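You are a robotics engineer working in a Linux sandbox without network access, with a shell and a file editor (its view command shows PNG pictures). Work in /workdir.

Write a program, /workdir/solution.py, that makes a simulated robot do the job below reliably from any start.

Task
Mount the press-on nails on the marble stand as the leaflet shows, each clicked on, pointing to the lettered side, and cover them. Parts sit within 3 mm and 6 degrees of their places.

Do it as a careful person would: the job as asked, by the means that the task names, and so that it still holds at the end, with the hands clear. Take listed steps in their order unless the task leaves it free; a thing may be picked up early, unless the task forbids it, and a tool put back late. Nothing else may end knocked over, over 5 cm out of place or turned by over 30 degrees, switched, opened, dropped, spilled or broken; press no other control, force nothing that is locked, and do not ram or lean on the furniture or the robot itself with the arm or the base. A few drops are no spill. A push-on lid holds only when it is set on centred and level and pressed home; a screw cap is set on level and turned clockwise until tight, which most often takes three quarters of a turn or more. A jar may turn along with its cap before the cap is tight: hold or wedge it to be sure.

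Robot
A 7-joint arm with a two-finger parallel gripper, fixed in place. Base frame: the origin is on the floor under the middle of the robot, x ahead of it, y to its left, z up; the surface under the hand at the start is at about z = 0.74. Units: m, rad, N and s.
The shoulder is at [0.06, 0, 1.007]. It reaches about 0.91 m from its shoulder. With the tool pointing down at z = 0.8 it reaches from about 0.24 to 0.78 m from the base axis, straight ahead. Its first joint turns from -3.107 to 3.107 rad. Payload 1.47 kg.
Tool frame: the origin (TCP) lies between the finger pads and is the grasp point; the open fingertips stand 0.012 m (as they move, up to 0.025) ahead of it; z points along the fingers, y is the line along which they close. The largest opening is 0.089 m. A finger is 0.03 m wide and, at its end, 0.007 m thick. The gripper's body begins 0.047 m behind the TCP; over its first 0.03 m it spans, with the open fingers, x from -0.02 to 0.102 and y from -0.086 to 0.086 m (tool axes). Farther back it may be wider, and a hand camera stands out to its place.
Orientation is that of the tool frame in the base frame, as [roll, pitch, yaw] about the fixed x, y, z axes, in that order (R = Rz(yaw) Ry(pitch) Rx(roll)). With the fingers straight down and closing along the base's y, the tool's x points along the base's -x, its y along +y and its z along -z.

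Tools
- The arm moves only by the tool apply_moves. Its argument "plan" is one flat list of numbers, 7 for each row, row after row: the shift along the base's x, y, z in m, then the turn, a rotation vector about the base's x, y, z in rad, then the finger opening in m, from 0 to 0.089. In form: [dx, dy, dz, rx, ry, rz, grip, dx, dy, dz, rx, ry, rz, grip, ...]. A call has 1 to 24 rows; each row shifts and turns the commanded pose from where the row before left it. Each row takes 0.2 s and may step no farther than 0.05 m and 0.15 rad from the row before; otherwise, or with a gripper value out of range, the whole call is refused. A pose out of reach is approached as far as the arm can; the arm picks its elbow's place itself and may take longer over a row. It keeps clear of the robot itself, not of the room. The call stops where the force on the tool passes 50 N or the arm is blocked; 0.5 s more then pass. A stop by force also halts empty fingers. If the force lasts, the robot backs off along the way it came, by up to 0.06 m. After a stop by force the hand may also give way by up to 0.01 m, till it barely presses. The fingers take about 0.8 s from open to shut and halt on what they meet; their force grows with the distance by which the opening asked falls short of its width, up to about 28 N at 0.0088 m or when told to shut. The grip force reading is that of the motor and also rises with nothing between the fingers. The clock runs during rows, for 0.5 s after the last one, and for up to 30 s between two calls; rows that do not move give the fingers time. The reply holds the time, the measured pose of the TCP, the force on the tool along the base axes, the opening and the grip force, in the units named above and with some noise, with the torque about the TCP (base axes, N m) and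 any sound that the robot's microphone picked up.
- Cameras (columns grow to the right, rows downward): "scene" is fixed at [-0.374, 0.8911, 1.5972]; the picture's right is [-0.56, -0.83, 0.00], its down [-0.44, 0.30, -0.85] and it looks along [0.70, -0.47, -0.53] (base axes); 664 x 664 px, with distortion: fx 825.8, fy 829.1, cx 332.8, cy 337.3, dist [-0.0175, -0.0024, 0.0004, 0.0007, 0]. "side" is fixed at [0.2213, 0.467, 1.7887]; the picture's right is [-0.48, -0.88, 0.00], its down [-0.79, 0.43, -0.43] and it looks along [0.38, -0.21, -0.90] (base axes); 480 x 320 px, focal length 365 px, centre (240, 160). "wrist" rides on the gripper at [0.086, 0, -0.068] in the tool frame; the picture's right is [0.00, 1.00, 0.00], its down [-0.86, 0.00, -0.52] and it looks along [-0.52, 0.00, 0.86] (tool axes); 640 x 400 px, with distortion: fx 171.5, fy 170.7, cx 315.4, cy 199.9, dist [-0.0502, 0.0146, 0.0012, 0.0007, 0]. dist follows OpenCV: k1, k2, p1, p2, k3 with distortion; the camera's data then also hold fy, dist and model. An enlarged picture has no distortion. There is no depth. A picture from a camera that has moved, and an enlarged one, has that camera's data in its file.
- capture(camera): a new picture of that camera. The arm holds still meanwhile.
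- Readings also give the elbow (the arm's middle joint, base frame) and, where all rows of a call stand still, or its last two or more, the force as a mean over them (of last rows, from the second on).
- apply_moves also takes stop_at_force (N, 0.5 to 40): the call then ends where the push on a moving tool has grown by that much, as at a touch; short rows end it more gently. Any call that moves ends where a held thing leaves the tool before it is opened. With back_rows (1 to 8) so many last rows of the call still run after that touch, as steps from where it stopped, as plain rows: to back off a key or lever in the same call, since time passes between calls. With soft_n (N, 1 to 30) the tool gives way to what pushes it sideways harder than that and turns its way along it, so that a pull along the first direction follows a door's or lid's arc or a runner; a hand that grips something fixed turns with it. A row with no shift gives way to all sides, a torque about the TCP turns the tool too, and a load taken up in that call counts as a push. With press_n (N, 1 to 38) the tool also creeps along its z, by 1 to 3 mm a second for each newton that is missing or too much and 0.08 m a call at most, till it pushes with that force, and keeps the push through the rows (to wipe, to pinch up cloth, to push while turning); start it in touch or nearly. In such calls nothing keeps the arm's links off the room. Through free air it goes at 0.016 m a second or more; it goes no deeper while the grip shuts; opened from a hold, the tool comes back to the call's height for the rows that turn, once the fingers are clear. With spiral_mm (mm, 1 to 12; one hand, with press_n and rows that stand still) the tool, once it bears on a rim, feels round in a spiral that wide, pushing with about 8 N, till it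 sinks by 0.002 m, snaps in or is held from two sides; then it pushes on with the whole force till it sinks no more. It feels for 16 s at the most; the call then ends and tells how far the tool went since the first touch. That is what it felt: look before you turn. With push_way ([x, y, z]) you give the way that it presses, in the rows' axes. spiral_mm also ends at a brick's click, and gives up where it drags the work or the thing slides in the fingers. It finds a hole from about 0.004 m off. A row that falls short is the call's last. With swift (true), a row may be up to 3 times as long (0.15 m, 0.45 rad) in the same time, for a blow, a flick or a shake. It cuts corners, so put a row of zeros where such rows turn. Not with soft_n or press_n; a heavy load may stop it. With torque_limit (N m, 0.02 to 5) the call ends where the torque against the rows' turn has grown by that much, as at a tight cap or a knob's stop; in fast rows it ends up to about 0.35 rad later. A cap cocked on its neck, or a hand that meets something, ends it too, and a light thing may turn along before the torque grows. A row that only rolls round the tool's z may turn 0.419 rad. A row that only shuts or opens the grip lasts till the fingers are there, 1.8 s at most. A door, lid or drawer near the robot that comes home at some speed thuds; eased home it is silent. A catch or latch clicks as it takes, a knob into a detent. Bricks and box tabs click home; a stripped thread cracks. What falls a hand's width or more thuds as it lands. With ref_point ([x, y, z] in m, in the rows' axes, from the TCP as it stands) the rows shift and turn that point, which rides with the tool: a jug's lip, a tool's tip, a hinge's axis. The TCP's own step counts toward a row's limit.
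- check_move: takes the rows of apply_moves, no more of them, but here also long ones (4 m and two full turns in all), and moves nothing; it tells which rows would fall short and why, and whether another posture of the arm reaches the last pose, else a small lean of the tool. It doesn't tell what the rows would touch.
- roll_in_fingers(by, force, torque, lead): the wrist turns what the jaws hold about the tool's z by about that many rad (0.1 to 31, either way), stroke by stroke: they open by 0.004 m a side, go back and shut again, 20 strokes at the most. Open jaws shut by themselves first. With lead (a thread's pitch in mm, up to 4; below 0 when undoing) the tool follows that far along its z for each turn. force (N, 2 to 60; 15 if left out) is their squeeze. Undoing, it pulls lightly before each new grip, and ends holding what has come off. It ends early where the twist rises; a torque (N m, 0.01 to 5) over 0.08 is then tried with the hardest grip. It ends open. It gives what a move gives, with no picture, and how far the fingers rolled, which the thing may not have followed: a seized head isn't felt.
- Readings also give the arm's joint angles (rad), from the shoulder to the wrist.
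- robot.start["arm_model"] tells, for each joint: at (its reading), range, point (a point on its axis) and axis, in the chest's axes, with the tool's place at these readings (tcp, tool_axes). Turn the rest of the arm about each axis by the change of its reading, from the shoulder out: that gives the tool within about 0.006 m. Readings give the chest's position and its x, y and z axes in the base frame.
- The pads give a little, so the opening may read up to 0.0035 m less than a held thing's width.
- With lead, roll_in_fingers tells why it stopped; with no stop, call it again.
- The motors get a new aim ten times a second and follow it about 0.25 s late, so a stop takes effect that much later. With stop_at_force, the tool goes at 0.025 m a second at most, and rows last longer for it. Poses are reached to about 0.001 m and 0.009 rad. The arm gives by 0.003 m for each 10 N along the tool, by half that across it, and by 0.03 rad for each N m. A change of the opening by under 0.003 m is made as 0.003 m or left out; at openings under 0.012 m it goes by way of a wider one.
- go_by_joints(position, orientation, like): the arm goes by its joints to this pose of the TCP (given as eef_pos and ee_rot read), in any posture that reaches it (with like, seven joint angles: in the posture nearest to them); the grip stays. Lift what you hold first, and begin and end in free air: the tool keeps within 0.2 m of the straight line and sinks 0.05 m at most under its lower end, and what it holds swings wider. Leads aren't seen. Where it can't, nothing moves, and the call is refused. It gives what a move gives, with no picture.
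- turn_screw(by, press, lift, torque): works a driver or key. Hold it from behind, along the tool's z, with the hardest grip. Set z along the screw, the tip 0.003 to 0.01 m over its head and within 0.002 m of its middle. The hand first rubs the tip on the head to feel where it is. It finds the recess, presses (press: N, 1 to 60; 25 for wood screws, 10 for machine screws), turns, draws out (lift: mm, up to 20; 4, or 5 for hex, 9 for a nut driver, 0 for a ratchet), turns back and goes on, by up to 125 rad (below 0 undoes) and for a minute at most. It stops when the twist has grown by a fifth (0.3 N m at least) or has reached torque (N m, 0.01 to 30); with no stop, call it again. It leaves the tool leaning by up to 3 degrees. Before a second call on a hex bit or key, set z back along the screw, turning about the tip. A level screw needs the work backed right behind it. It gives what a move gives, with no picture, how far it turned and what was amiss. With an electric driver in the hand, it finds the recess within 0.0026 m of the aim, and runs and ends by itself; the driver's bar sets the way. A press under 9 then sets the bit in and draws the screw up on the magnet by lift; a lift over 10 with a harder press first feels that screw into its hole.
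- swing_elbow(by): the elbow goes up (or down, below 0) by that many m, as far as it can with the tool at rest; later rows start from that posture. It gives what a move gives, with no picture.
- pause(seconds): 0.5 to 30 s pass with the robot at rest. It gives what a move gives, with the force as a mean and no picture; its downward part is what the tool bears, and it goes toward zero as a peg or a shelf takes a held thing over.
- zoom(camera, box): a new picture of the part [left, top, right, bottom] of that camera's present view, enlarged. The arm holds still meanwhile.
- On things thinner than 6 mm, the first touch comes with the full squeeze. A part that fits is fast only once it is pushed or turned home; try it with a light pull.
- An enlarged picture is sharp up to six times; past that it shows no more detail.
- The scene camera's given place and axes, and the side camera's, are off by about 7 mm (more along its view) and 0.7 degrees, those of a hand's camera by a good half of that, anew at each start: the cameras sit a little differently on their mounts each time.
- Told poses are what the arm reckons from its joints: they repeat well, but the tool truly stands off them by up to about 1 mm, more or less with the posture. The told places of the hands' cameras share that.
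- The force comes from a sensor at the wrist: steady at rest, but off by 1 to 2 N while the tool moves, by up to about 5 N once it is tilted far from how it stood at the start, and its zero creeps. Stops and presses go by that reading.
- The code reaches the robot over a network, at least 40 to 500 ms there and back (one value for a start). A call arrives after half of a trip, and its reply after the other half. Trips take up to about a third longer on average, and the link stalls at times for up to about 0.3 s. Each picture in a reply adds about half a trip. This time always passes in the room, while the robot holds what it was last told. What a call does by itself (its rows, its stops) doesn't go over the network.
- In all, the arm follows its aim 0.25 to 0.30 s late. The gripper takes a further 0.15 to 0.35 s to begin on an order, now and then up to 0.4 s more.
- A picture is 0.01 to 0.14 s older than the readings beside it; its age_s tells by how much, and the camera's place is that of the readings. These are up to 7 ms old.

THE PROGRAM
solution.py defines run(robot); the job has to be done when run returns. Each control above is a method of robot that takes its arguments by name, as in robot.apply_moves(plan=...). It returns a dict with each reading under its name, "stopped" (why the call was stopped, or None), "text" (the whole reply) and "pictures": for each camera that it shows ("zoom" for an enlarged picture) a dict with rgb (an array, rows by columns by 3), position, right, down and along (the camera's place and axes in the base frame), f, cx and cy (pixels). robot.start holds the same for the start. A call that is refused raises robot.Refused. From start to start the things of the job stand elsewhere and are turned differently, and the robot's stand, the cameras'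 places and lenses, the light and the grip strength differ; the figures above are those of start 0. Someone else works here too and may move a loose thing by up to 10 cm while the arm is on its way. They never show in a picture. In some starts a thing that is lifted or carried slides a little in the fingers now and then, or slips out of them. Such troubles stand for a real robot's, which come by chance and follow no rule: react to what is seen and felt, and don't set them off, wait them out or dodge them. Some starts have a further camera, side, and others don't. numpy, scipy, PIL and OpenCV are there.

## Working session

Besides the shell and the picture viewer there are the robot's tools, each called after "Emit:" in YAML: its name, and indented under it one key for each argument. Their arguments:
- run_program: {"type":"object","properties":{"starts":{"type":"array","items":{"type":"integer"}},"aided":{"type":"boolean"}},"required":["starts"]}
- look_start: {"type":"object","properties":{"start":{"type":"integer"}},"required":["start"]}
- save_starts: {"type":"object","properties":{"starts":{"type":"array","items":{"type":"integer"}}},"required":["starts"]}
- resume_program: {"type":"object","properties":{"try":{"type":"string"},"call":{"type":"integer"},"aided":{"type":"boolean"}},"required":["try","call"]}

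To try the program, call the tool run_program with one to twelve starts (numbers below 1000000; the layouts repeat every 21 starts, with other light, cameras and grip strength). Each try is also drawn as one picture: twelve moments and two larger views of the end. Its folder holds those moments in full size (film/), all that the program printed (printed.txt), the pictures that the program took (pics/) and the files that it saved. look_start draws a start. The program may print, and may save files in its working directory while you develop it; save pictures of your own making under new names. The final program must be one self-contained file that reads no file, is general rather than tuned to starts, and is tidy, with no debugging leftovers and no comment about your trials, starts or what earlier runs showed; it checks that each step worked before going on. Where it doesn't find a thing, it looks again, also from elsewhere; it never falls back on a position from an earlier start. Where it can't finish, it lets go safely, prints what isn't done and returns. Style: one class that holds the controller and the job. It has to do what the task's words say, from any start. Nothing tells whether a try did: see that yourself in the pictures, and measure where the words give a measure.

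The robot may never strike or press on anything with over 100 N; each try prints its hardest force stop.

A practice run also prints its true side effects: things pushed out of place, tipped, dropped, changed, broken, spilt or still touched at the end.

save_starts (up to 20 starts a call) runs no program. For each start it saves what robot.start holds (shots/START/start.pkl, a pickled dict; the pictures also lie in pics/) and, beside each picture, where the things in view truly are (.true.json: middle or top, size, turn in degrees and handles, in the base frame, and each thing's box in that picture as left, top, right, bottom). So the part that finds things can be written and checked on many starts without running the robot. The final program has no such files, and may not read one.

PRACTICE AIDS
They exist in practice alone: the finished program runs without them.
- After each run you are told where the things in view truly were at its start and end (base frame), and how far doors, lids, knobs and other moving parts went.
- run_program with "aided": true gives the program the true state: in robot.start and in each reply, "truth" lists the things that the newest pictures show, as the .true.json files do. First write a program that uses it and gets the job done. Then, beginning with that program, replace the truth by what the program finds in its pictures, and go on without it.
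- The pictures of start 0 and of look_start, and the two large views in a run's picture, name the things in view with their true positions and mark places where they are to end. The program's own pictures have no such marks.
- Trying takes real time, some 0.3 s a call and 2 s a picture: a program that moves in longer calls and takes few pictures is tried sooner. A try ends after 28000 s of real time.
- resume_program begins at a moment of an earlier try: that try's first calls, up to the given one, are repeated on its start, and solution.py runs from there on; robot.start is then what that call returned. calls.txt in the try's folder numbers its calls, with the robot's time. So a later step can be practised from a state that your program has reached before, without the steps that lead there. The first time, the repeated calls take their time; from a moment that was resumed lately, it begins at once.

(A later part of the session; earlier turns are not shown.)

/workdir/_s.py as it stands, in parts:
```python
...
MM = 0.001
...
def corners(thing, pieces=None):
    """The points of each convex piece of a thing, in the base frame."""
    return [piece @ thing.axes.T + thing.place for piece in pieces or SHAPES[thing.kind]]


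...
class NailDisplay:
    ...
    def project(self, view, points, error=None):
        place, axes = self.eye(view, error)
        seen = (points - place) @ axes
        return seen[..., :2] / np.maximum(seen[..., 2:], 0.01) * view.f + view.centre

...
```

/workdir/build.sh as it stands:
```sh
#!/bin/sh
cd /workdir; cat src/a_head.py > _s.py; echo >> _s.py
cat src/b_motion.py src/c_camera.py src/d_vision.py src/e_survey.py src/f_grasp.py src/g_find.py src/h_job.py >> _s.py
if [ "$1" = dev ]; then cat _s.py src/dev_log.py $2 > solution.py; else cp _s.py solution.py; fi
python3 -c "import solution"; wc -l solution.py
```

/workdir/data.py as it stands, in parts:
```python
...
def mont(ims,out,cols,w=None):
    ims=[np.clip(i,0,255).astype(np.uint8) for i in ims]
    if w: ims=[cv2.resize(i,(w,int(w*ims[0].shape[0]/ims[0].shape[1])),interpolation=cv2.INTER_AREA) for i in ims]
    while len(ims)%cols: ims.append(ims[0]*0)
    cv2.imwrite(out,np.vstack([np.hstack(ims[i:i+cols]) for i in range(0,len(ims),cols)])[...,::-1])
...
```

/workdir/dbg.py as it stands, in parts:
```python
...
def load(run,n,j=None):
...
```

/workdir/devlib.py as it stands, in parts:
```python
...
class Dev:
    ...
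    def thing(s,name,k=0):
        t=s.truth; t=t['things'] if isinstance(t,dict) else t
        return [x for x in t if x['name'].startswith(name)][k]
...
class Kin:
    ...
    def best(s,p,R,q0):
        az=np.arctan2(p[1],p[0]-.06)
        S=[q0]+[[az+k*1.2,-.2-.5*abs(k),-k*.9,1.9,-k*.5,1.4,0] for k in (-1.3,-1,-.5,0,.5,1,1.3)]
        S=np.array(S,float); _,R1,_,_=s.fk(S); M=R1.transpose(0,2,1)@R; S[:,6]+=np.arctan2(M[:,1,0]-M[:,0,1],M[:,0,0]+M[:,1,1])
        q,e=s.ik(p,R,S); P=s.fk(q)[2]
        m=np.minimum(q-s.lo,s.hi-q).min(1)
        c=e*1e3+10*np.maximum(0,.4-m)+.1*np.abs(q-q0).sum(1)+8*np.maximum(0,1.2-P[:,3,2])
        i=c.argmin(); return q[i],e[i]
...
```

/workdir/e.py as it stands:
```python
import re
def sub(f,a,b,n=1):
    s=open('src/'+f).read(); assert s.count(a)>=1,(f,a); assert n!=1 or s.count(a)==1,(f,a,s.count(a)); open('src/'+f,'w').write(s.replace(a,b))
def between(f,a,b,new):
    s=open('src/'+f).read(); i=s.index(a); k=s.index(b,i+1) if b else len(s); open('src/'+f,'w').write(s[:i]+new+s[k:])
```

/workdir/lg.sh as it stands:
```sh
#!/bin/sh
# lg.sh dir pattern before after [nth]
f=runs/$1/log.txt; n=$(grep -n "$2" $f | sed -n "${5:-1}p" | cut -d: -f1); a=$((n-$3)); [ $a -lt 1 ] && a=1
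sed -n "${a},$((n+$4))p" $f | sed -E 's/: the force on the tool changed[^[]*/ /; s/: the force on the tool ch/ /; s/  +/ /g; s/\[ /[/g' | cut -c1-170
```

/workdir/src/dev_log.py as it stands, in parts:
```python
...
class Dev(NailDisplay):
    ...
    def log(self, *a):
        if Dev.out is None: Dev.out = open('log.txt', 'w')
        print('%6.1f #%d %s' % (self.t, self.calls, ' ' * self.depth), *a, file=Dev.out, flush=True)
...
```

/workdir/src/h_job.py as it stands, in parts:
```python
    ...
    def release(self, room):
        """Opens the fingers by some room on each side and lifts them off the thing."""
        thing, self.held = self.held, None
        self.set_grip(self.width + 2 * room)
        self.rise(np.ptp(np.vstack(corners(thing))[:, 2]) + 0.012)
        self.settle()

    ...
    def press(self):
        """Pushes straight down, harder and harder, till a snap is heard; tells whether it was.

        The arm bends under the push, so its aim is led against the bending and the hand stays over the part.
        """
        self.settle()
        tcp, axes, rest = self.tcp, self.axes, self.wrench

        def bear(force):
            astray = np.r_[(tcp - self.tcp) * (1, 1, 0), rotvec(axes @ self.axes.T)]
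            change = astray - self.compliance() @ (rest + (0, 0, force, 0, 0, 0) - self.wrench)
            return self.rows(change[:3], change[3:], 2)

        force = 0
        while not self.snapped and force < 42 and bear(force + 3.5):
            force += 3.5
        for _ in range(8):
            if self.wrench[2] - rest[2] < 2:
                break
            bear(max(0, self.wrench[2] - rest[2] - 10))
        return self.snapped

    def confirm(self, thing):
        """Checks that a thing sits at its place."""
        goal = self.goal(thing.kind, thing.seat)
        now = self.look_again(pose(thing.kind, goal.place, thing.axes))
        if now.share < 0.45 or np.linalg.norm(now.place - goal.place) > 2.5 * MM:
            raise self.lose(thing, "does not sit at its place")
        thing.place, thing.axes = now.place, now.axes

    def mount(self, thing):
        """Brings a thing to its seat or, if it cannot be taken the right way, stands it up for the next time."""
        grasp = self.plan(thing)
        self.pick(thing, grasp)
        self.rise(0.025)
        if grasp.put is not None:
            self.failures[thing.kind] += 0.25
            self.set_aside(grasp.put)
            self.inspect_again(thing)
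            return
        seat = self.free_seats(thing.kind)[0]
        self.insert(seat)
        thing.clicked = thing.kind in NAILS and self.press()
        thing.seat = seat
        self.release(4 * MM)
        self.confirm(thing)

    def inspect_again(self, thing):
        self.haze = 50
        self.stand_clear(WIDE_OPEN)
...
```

View /workdir/runs/016_start0/film.png

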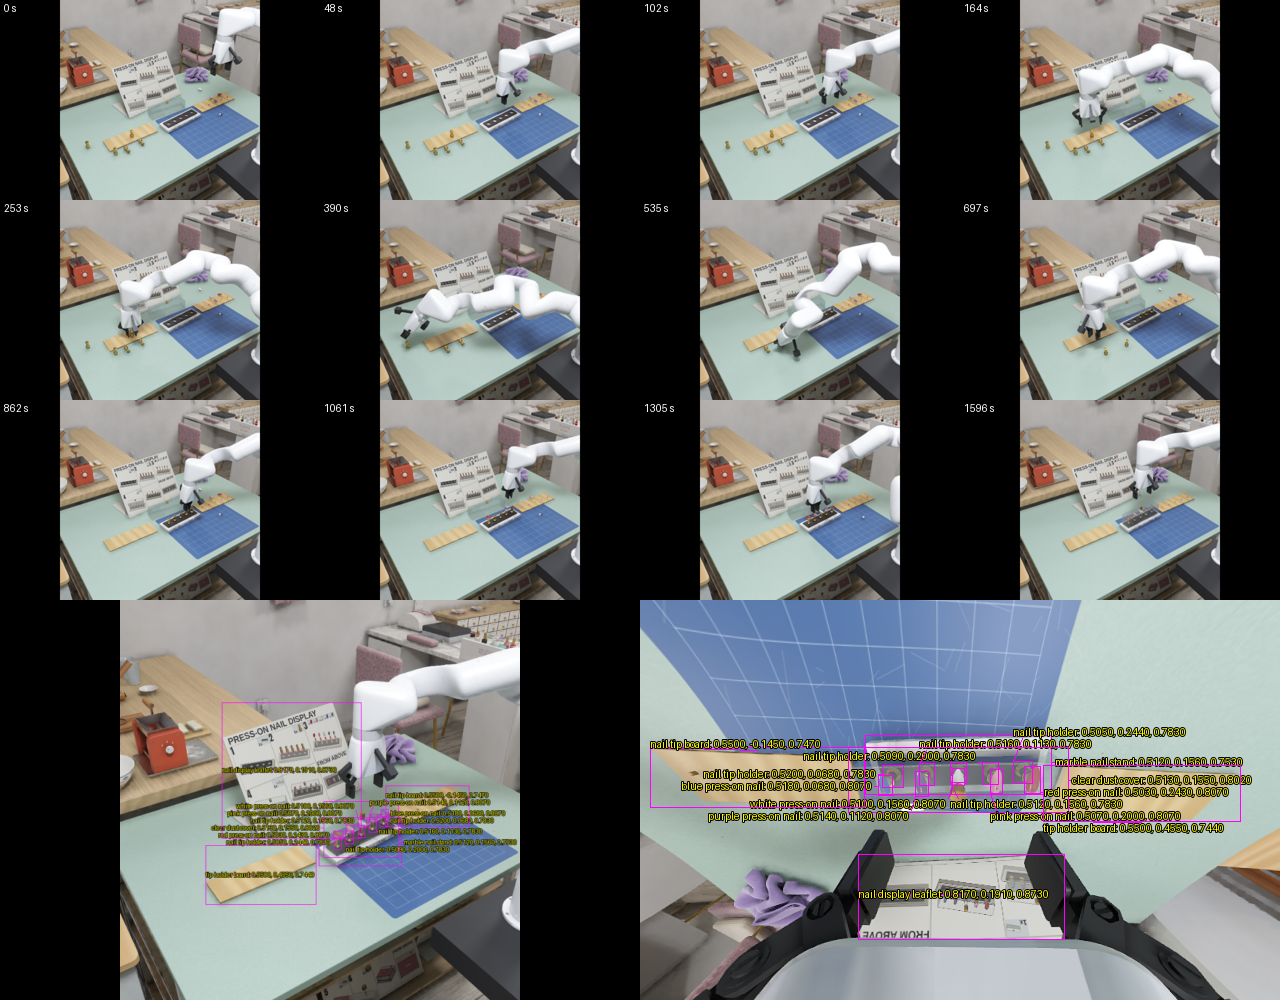

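```bash
cd /workdir && ls pics | head -20; ls runs | head -30; ls runs/001_start0/pics | head -20
```

```text
a.png
b.png
c.png
m0.png
m1.png
002_start1
003_start1
004_start2
005_start1
006_start1
007_start1
008_start1
009_start1
010_start1
010_start22
010_start43
011_start0
011_start8
012_start0
012_start1
012_start10
012_start11
012_start12
012_start2
012_start3
012_start4
012_start5
012_start6
012_start7
012_start9
013_start13
013_start14
013_start15
013_start16
013_start17ls: cannot access 'runs/001_start0/pics': No such file or directory
```

```bash
cd /workdir && ls runs/002_start1/pics runs/003_start1/pics | head -30; cat > u6.py <<'E'
from dbg import *
ims=[]
for s in range(6):
    run='016_start%d'%s; best=None; j=None
    for n in range(1,8):
        j,v=load(run,n,j)
        j2,_=load(run,30)
        L=j2.leaflet; P=corners(L)[0]; px=j2.project(v,P); c=px.mean(0)
        d=abs(c[0]-v.rgb.shape[1]/2)
        if best is None or d<best[0]: best=(d,v)
    ims.append(best[1].rgb.astype(np.uint8))
mont(ims,'m.png',3,620)
E
python3 u6.py
```

```text
runs/002_start1/pics:
000_scene.json
000_scene.png
000_side.json
000_side.png
000_wrist.json
000_wrist.png

runs/003_start1/pics:
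000_scene.json
000_scene.png
000_side.json
000_side.png
000_wrist.json
000_wrist.png
001_zoom.json
001_zoom.png
002_zoom.json
002_zoom.png
003_zoom.json
003_zoom.png
004_zoom.json
004_zoom.png
005_zoom.json
005_zoom.png
006_zoom.json
006_zoom.png
007_zoom.json
007_zoom.png
```

View /workdir/m.png

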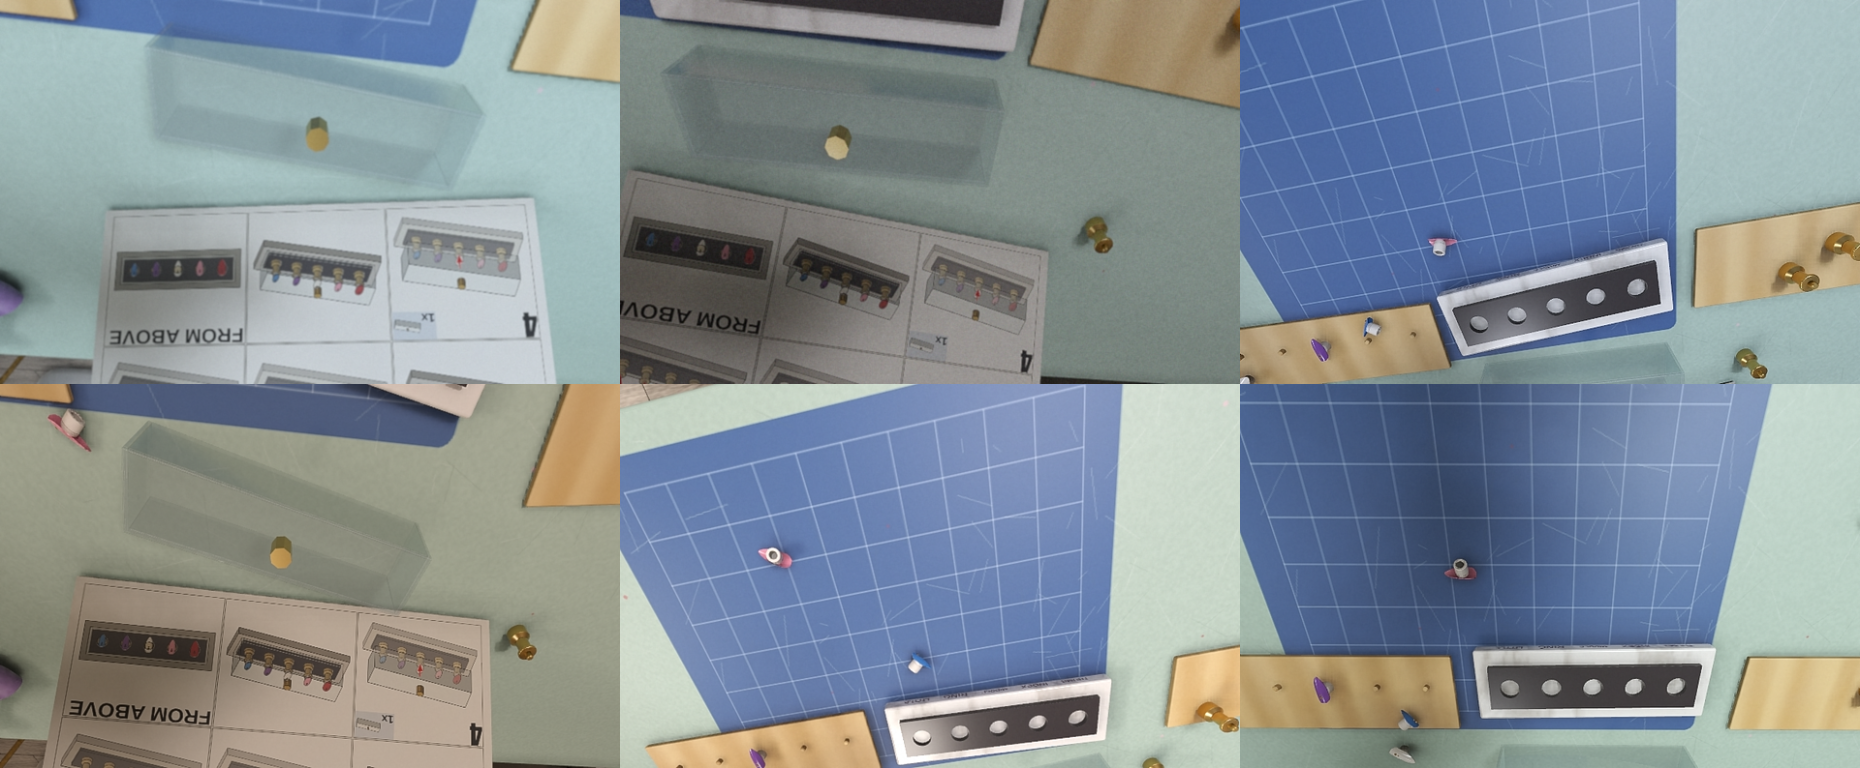

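```bash
cd /workdir && python3 - <<'E'
import cv2,glob
from data import mont
fs=sorted(glob.glob('runs/003_start1/pics/*zoom.png'))[:8]
print(len(glob.glob('runs/003_start1/pics/*zoom.png')))
mont([cv2.resize(cv2.imread(f)[...,::-1],(400,400)) for f in fs],'m.png',4,400)
E
```

```text
7
```

View /workdir/m.png

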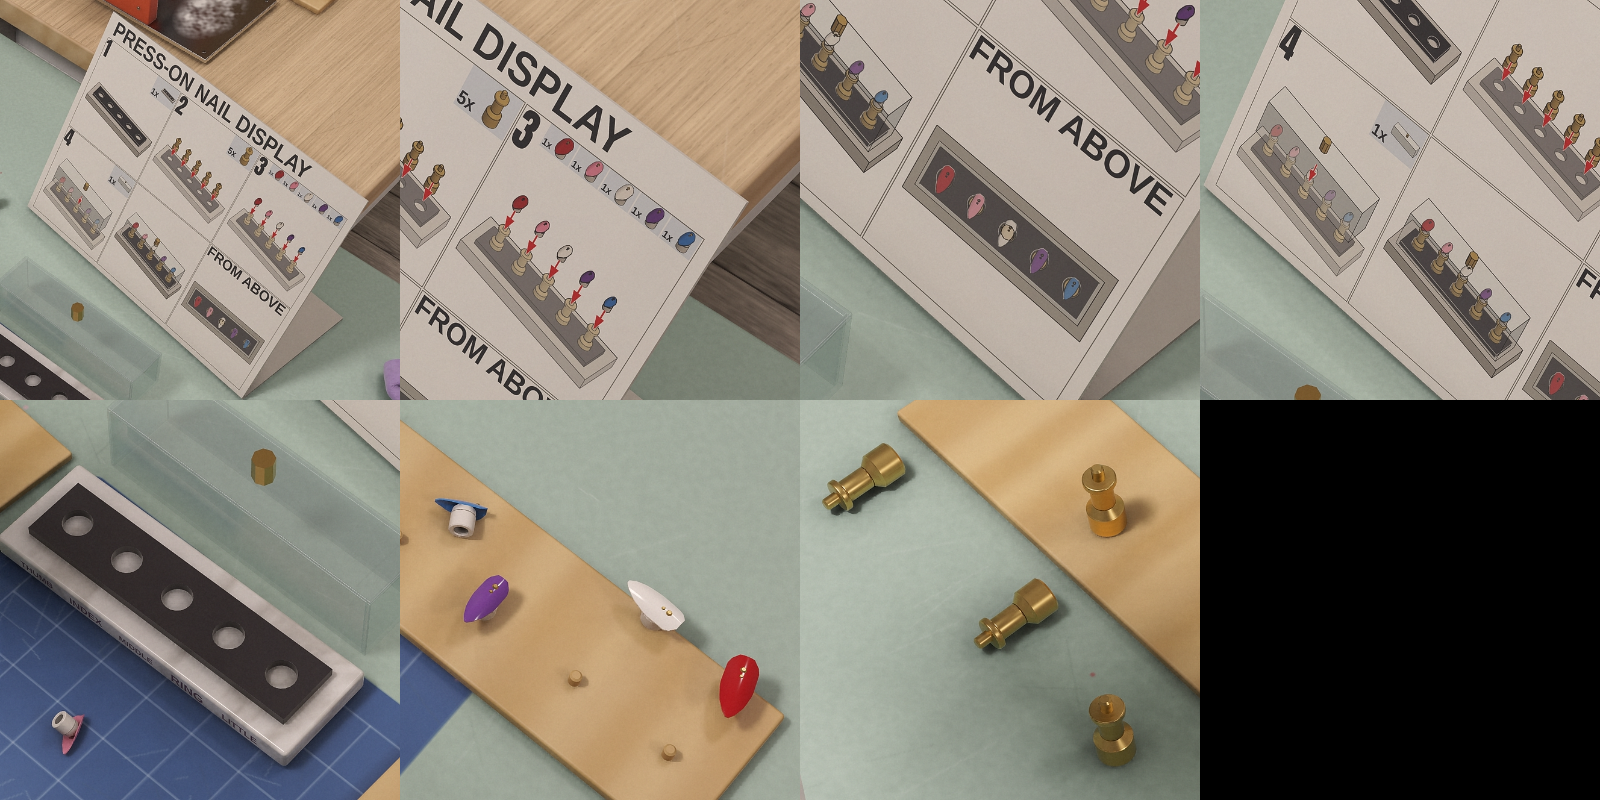

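```bash
cd /workdir && cat > sb.sh <<'E'
#!/bin/sh
# sb.sh RUN [before]: context of the first line of each setback
for f in runs/$1*/log.txt; do echo "== $f"; awk -v B=${2:-3} '{h[NR]=$0} / pick /{p=$0} /SETBACK/{ if (NR>last+1) { if (p!=lp) print p; lp=p; for(i=NR-B;i<=NR;i++) if (h[i]!=p) print h[i]; print ""}; last=NR}' $f | sed -E 's/: the force on the too//; s/  +/ /g; s/\[ /[/g' | cut -c1-165; done
E
chmod +x sb.sh; ./sb.sh 016 2
```

```text
== runs/016_start0/log.txt
 512.6 #360 pick <holder [492.2 436.3 750.2] rpy[92.1 -41.3 -92.4] s0.84> grasp(w17.7 o29.7 tcp[451.6 437. 770.3] lean34 put-58 c1.7)
 552.6 #390 set_aside -1.012
 556.8 #392 ! None the held thing left the tool; the comm [413.2 397. 798.1] [0.4 0.1 0. ] w0.0
 556.8 #392 SETBACK the holder slipped out of the fingers

1115.0 #806 pick <blue [426.1 -66.7 747.5] rpy[-95.8 -1.7 -160.8] s0.94> grasp(w26.0 o38.0 tcp[433.3 -93.8 765.6] lean-62 put26 c2.3)
1144.7 #826 set_aside 0.4538
1147.0 #827 ! None the held thing left the tool; the comm [427.4 -52.8 792.9] [0.2 2.1 0.4] w0.0
1147.0 #827 SETBACK the blue nail slipped out of the fingers

== runs/016_start1/log.txt
 408.3 #325 pick <holder [420.9 220. 739.5] rpy[0. 0. -0.] s0.77> grasp(w19.7 o31.7 tcp[420.9 220. 774. ] lean-0 putNone c0.0)
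 425.7 #338 insert 0
 427.4 #339 ! None the held thing left the tool; the comm [453.3 189.5 817.4] [0. -0.2 0.1] w0.0
 427.4 #339 SETBACK the holder slipped out of the fingers

 439.7 #351 pick <holder [506.2 500.5 749.8] rpy[92. -4.1 -94.7] s0.85> grasp(w17.7 o29.7 tcp[464.3 503.9 769.3] lean38 put-54 c1.7)
 467.0 #373 hold [-21.12 -0.2 41.26] w18.0 <holder [505.7 500.8 750.3] rpy[92. -4.1 -94.9] s0.85>
 468.5 #374 ! None stopped in row 3: the held thing left [463.7 504.4 795.2] [0.5 -0.5 -0.2] w0.0
 468.5 #374 SETBACK the holder slipped out of the fingers

 592.6 #469 pick <holder [499.9 373. 749.7] rpy[92.3 33. -93.1] s0.90> grasp(w17.7 o29.7 tcp[456.7 376.3 767.5] lean-54 put38 c1.8)
 620.7 #489 set_aside 0.6632
 621.5 #490 ! None the held thing left the tool; the comm [455.5 377.3 792.8] [0.2 -0.5 -0.4] w0.0
 621.5 #490 SETBACK the holder slipped out of the fingers

 747.5 #591 pick <holder [420. 300. 739.5] rpy[0. 0. 5.5] s0.85> grasp(w19.7 o31.7 tcp[420. 300. 774.] lean-0 putNone c0.0)
 768.1 #606 insert -2
 769.8 #607 ! None the held thing left the tool; the comm [480.2 248.3 831.6] [0.8 -1. -0.6] w0.0
 769.8 #607 SETBACK the holder slipped out of the fingers

 780.8 #618 pick <holder [487.5 264.9 748.9] rpy[77.9 3.8 96.8] s0.83> grasp(w17.7 o29.7 tcp[524. 269.8 778. ] lean26 put-50 c1.8)
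 812.8 #642 set_aside -0.8727
 817.1 #644 ! None the held thing left the tool; the comm [450.2 237.9 806. ] [0.9 -0.8 -0.5] w0.0
 817.1 #644 SETBACK the holder slipped out of the fingers

== runs/016_start2/log.txt
 918.9 #583 pick <red [421.6 -219.1 739.8] rpy[0. 0. 89.7] s0.87> grasp(w15.8 o27.8 tcp[421.6 -219.1 767.9] lean-0 putNone c0.0)
 950.0 #601 insert -2
 951.0 #602 ! None the held thing left the tool; the comm [419.1 -217. 793.4] [-0.1 -0.2 -0.3] w0.0
 951.0 #602 SETBACK the red nail slipped out of the fingers

1032.6 #654 pick <pink [394.4 -50.3 746.7] rpy[-91.2 -2.1 148.3] s0.83> grasp(w30.0 o42.0 tcp[377.4 -73.3 766.3] lean-62 put26 c2.2)
1063.5 #672 set_aside 0.4538
1068.2 #675 ! None the held thing left the tool; the comm [382.3 -54.5 809.2] [-0.5 -1.2 -0.4] w0.0
1068.2 #675 SETBACK the pink nail slipped out of the fingers

== runs/016_start3/log.txt
 675.0 #544 pick <red [587.9 -221.7 748.1] rpy[0. 0. -73.2] s0.81> grasp(w15.8 o27.8 tcp[587.9 -221.7 776.2] lean-0 putNone c0.0)
 697.7 #561 insert -2
 702.3 #564 ! None the held thing left the tool; the comm [564.3 -8.5 852.3] [-1.1 1.3 0. ] w0.0
 702.3 #564 SETBACK the red nail slipped out of the fingers

== runs/016_start4/log.txt
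 581.3 #471 pick <red [737.6 -180.4 739.8] rpy[0. 0. -57.] s0.82> grasp(w15.8 o27.8 tcp[737.6 -180.4 767.9] lean-0 putNone c0.0)
 690.6 #573 feel_down 20.0 True [-0.8 0.3 -2.4] [-0.3 -0.1 0.5]
 690.6 #573 hold [-0.11 -0.41 29.04] w15.5 <red [594.7 135.6 805.8] rpy[0.1 0.2 177.8] s0.82>
 692.6 #575 SETBACK the red nail does not go in

1143.3 #955 pick <cover [705.9 61.7 739.8] rpy[0. 0. -84.1] s0.80> grasp(w16.0 o28.0 tcp[705.9 61.7 833.9] lean-0 putNone c0.0)
1149.0 #961 recognise [v136] <cover [694.4 49.5 739.8] rpy[0. 0. -81.3] s0.08> d [-11.51 -12.18 0. ] dyaw 2.8
1149.0 #961 SETBACK the cover is no longer where it was

== runs/016_start5/log.txt
```

```bash
cd /workdir && ./lg.sh 016_start4 " insert -2" 2 48 2 | grep -v " ! " | grep -v "\->" | grep -v "fit stand"| cut -c1-140; ./lg.sh 016_start1 "push_home" 24 8 | cut -c1-130
```

```text
 602.8 #490 feel_down 4.8 False [0.7 -0.6 -4.8] [-0.6 -0.2 0.1]
 604.2 #491 hold [-0.48 0.16 28.06] w15.5 <red [739.6 -181.6 740.7] rpy[0. 0. -56.8] s0.82>
 605.5 #492 insert -2
 613.8 #497 line_up -2
 613.8 #499 hold [0.69 -0.24 28.06] w15.5 <red [593. 133.4 834.7] rpy[0. 0.4 -178.8] s0.82>
 613.8 #499 in_hand v81 [0.52 0.51 0.53 0.36 0.35] [1.17 -0.4 -0. ] [0. -0.4 -3.1]
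 613.8 #499 fit holder [v81] s0.78 d [0.13 -0.07 0. ] [0. 0. 0.]
 616.9 #501 reach 3s [595.5 134.3 839.8] err [0.1 0.19 -0.42] [0.22 0.01 0.21]
 616.9 #501 line_up -2
 616.9 #503 hold [1.21 -0.24 28.06] w15.5 <red [594.3 134.3 811.3] rpy[-0.3 -0.9 178.8] s0.82>
 616.9 #503 in_hand v83 [0.51 0.54 0.54 0.44 0.45] [0.53 -0. -0. ] [0. 0.8 -0.4]
 616.9 #503 fit holder [v83] s0.75 d [-0.11 -0.26 0. ] [0. 0. 0.]
 621.0 #507 reach 4s [595.4 134.4 836.3] err [0.08 -0.29 0.26] [0.08 -0.23 0.23]
 627.2 #511 feel_down 20.0 True [0. -0.1 -1.8] [-0.4 -0.5 0.2]
 627.2 #511 hold [1.23 -0.24 29.03] w15.5 <red [594.6 133.7 805.8] rpy[0.1 0.1 178.3] s0.82>
 629.1 #513 line_up -2
 629.1 #515 hold [-0.75 -0.18 29.03] w15.5 <red [597. 134. 811.4] rpy[0.1 1.4 177.7] s0.82>
 629.1 #515 in_hand v85 [0.57 0.61 0.35 0.56 0.29] [-1.98 0.06 -0. ] [0. -1.3 0.6]
 629.1 #515 fit holder [v85] s0.65 d [0.24 -0.06 0. ] [0. 0. 0.]
 631.2 #517 reach 2s [594.5 134.8 837.3] err [-0.21 -0.26 0.31] [0.41 0.15 0.04]
 637.7 #521 feel_down 20.0 True [0. -0.5 -2.6] [-0.7 -0.2 0.4]
 637.7 #521 hold [-0.75 -0.18 29.23] w15.5 <red [594.8 133.8 805.8] rpy[-0.3 0.1 178.2] s0.82>
 639.6 #523 line_up -2
 639.6 #525 hold [-0.68 -0.27 29.23] w15.5 <red [594.9 134.4 811.3] rpy[-0.3 0.2 178.2] s0.82>
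 639.6 #525 in_hand v87 [0.59 0.6 0.62 0.42 0.44] [0.07 -0.09 -0. ] [-0. -0.1 -0. ]
 639.6 #525 fit holder [v87] s0.68 d [0.31 0.19 0. ] [0. 0. 0.]
 641.8 #527 reach 2s [595.6 134.9 837.5] err [0.02 -0.22 0.6 ] [-0.12 0.12 0.1 ]
 648.0 #531 feel_down 20.0 True [-0.6 0.2 -3.3] [-0.4 -0.2 0.2]
 648.0 #531 hold [-0.68 -0.27 29.04] w15.5 <red [595.2 134.4 805.8] rpy[0.1 -0.1 178.2] s0.82>
 649.9 #533 line_up -2
 649.9 #535 hold [-0.54 -0.3 29.04] w15.5 <red [594.8 134.4 811.4] rpy[0.1 -0.1 178.3] s0.82>
 649.9 #535 in_hand v89 [0.57 0.6 0.58 0.48 0.42] [0.14 -0.03 0. ] [-0. 0. -0.1]
 649.9 #535 fit holder [v89] s0.70 d [0.39 0.37 0. ] [0. 0. 0.]
 655.9 #541 reach 6s [593.7 135.2 837.3] err [-0.05 0.36 -0.3 ] [0.26 -0.18 0.18]
1141.3 #902 ! None stopped in row 6: the force on the too [551.4 188.3 827.1] [-0.3 -0.4 0.8] w15.6
1142.4 #903 feel_down 20.0 True [-0.2 0.1 -8.8] [0.1 -0.3 -0.3]
1142.4 #903 press
1144.6 #905 bear [0.2 0.1 -0.3] [-0.4 -0.4 5.1 0.01 0. -0.01]
1145.7 #906 bear [0. -0.1 -0.3] [0.1 -0.1 6.4 0.03 0.05 -0.01]
1146.8 #907 bear [-0.2 0. -0.4] [1.2 0. 9.3 -0.02 -0.01 -0.02]
1147.9 #908 bear [0.1 0.3 -0.5] [-0.1 -0.7 14.9 -0.03 0.05 -0.01]
1148.9 #909 bear [-0.4 0. -0.5] [0.6 0.2 15.5 -0.01 0.05 -0.02]
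1150.0 #910 bear [0.4 0.3 -0.9] [-0.1 -0.4 21.6 -0.04 0.02 -0.03]
1151.1 #911 bear [0.3 0. -1.2] [0.8 -0.2 24.3 -0.01 0. -0.02]
1152.2 #912 bear [-0.2 -0.5 -2.1] [1.7 0.5 24.4 -0.01 -0.02 -0.02]
1153.2 #913 bear [0.4 -0.4 -4.7] [1.3 -0.4 28.3 0.03 -0.06 -0.02]
1154.3 #914 bear [0.4 -0.3 -5. ] [1.1 -0.5 34.1 0.05 -0.04 -0.01]
1155.3 #915 bear [0.3 -0.3 -5.1] [0.6 -0.7 37.8 0.07 -0.04 -0.01]
1156.4 #916 bear [0.2 -0.1 -5.2] [0.7 -1. 42.7 -0.01 -0.04 -0.02]
1157.5 #917 bear [0.1 -0.2 -5.1] [1.5 1. 30.8 0.07 0.01 -0.02]
1158.6 #918 bear [0.2 -0.1 -4.8] [1.1 -0.6 20.7 0.01 0.02 -0.02]
1159.7 #919 bear [0.7 -1. -4.4] [-0.3 -0.7 12.1 0.02 0.06 -0.02]
1160.7 #920 bear [0.7 0. -3.8] [0.4 -0.5 3. -0.03 -0.01 -0.02]
1161.8 #921 bear [-0.4 -0.2 -2.8] [0.2 -0.5 -0.4 0.03 -0.02 -0.01]
1161.8 #921 -> False cpu 0.0
1161.8 #921 release 0.004
1165.5 #924 confirm <red [550.4 187.5 796.8] rpy[0.3 -0. -179.2] s0.82 seat-2>
1165.5 #925 recognise [v125] <red [550.8 188.4 797.5] rpy[0.3 -0. -179.1] s0.70> d [0.38 0.51 0. ] dyaw 0.1
1165.5 #925 push_home <red [550.8 188.4 797.5] rpy[0.3 -0. -179.1] s0.82 seat-2>
1170.8 #931 fit stand [v126] s0.80 d [0.01 0.24 0. ] [0. 0. 0.02]
1170.8 #931 confirm <red [550.8 188.6 797.5] rpy[0.3 -0. -179.1] s0.82 seat-2>
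1170.8 #932 recognise [v127] <red [550.7 188.6 797.5] rpy[0.3 -0. -179. ] s0.86> d [0.35 0.42 0. ] dyaw 0.1
1173.7 #934 reach 3s [550.7 188.6 842.9] err [-0.32 0.05 -0.1 ] 
1175.4 #935 ! None stopped in row 5: the force on the too [550.5 188.9 839.8] [0.3 -0.1 0.2] w0.0
1177.9 #937 ! None stopped in row 4: the force on the too [550.7 189.1 839.8] [0.3 -0.4 0.5] w0.0
1179.0 #938 feel_down 10.0 True [0.4 0.5 -2.9] [0.2 -0.2 0.4]
1179.0 #938 press
```

```bash
cd /workdir && cat > e1.py <<'E'
from e import *
sub('h_job.py','''while not self.snapped and force < 42 and bear(force + 3.5):''','''while not self.snapped and force < 42 and tcp[2] - self.tcp[2] < 3.5 * MM and bear(force + 3.5):''')
sub('h_job.py','''        self.release(4 * MM)
        self.confirm(thing)

    def inspect_again''','''        self.release(4 * MM)
        self.confirm(thing)
        self.failures[thing.kind] /= 2

    def inspect_again''')
E
python3 e1.py; ./build.sh dev
```

```text
1622 solution.py
```

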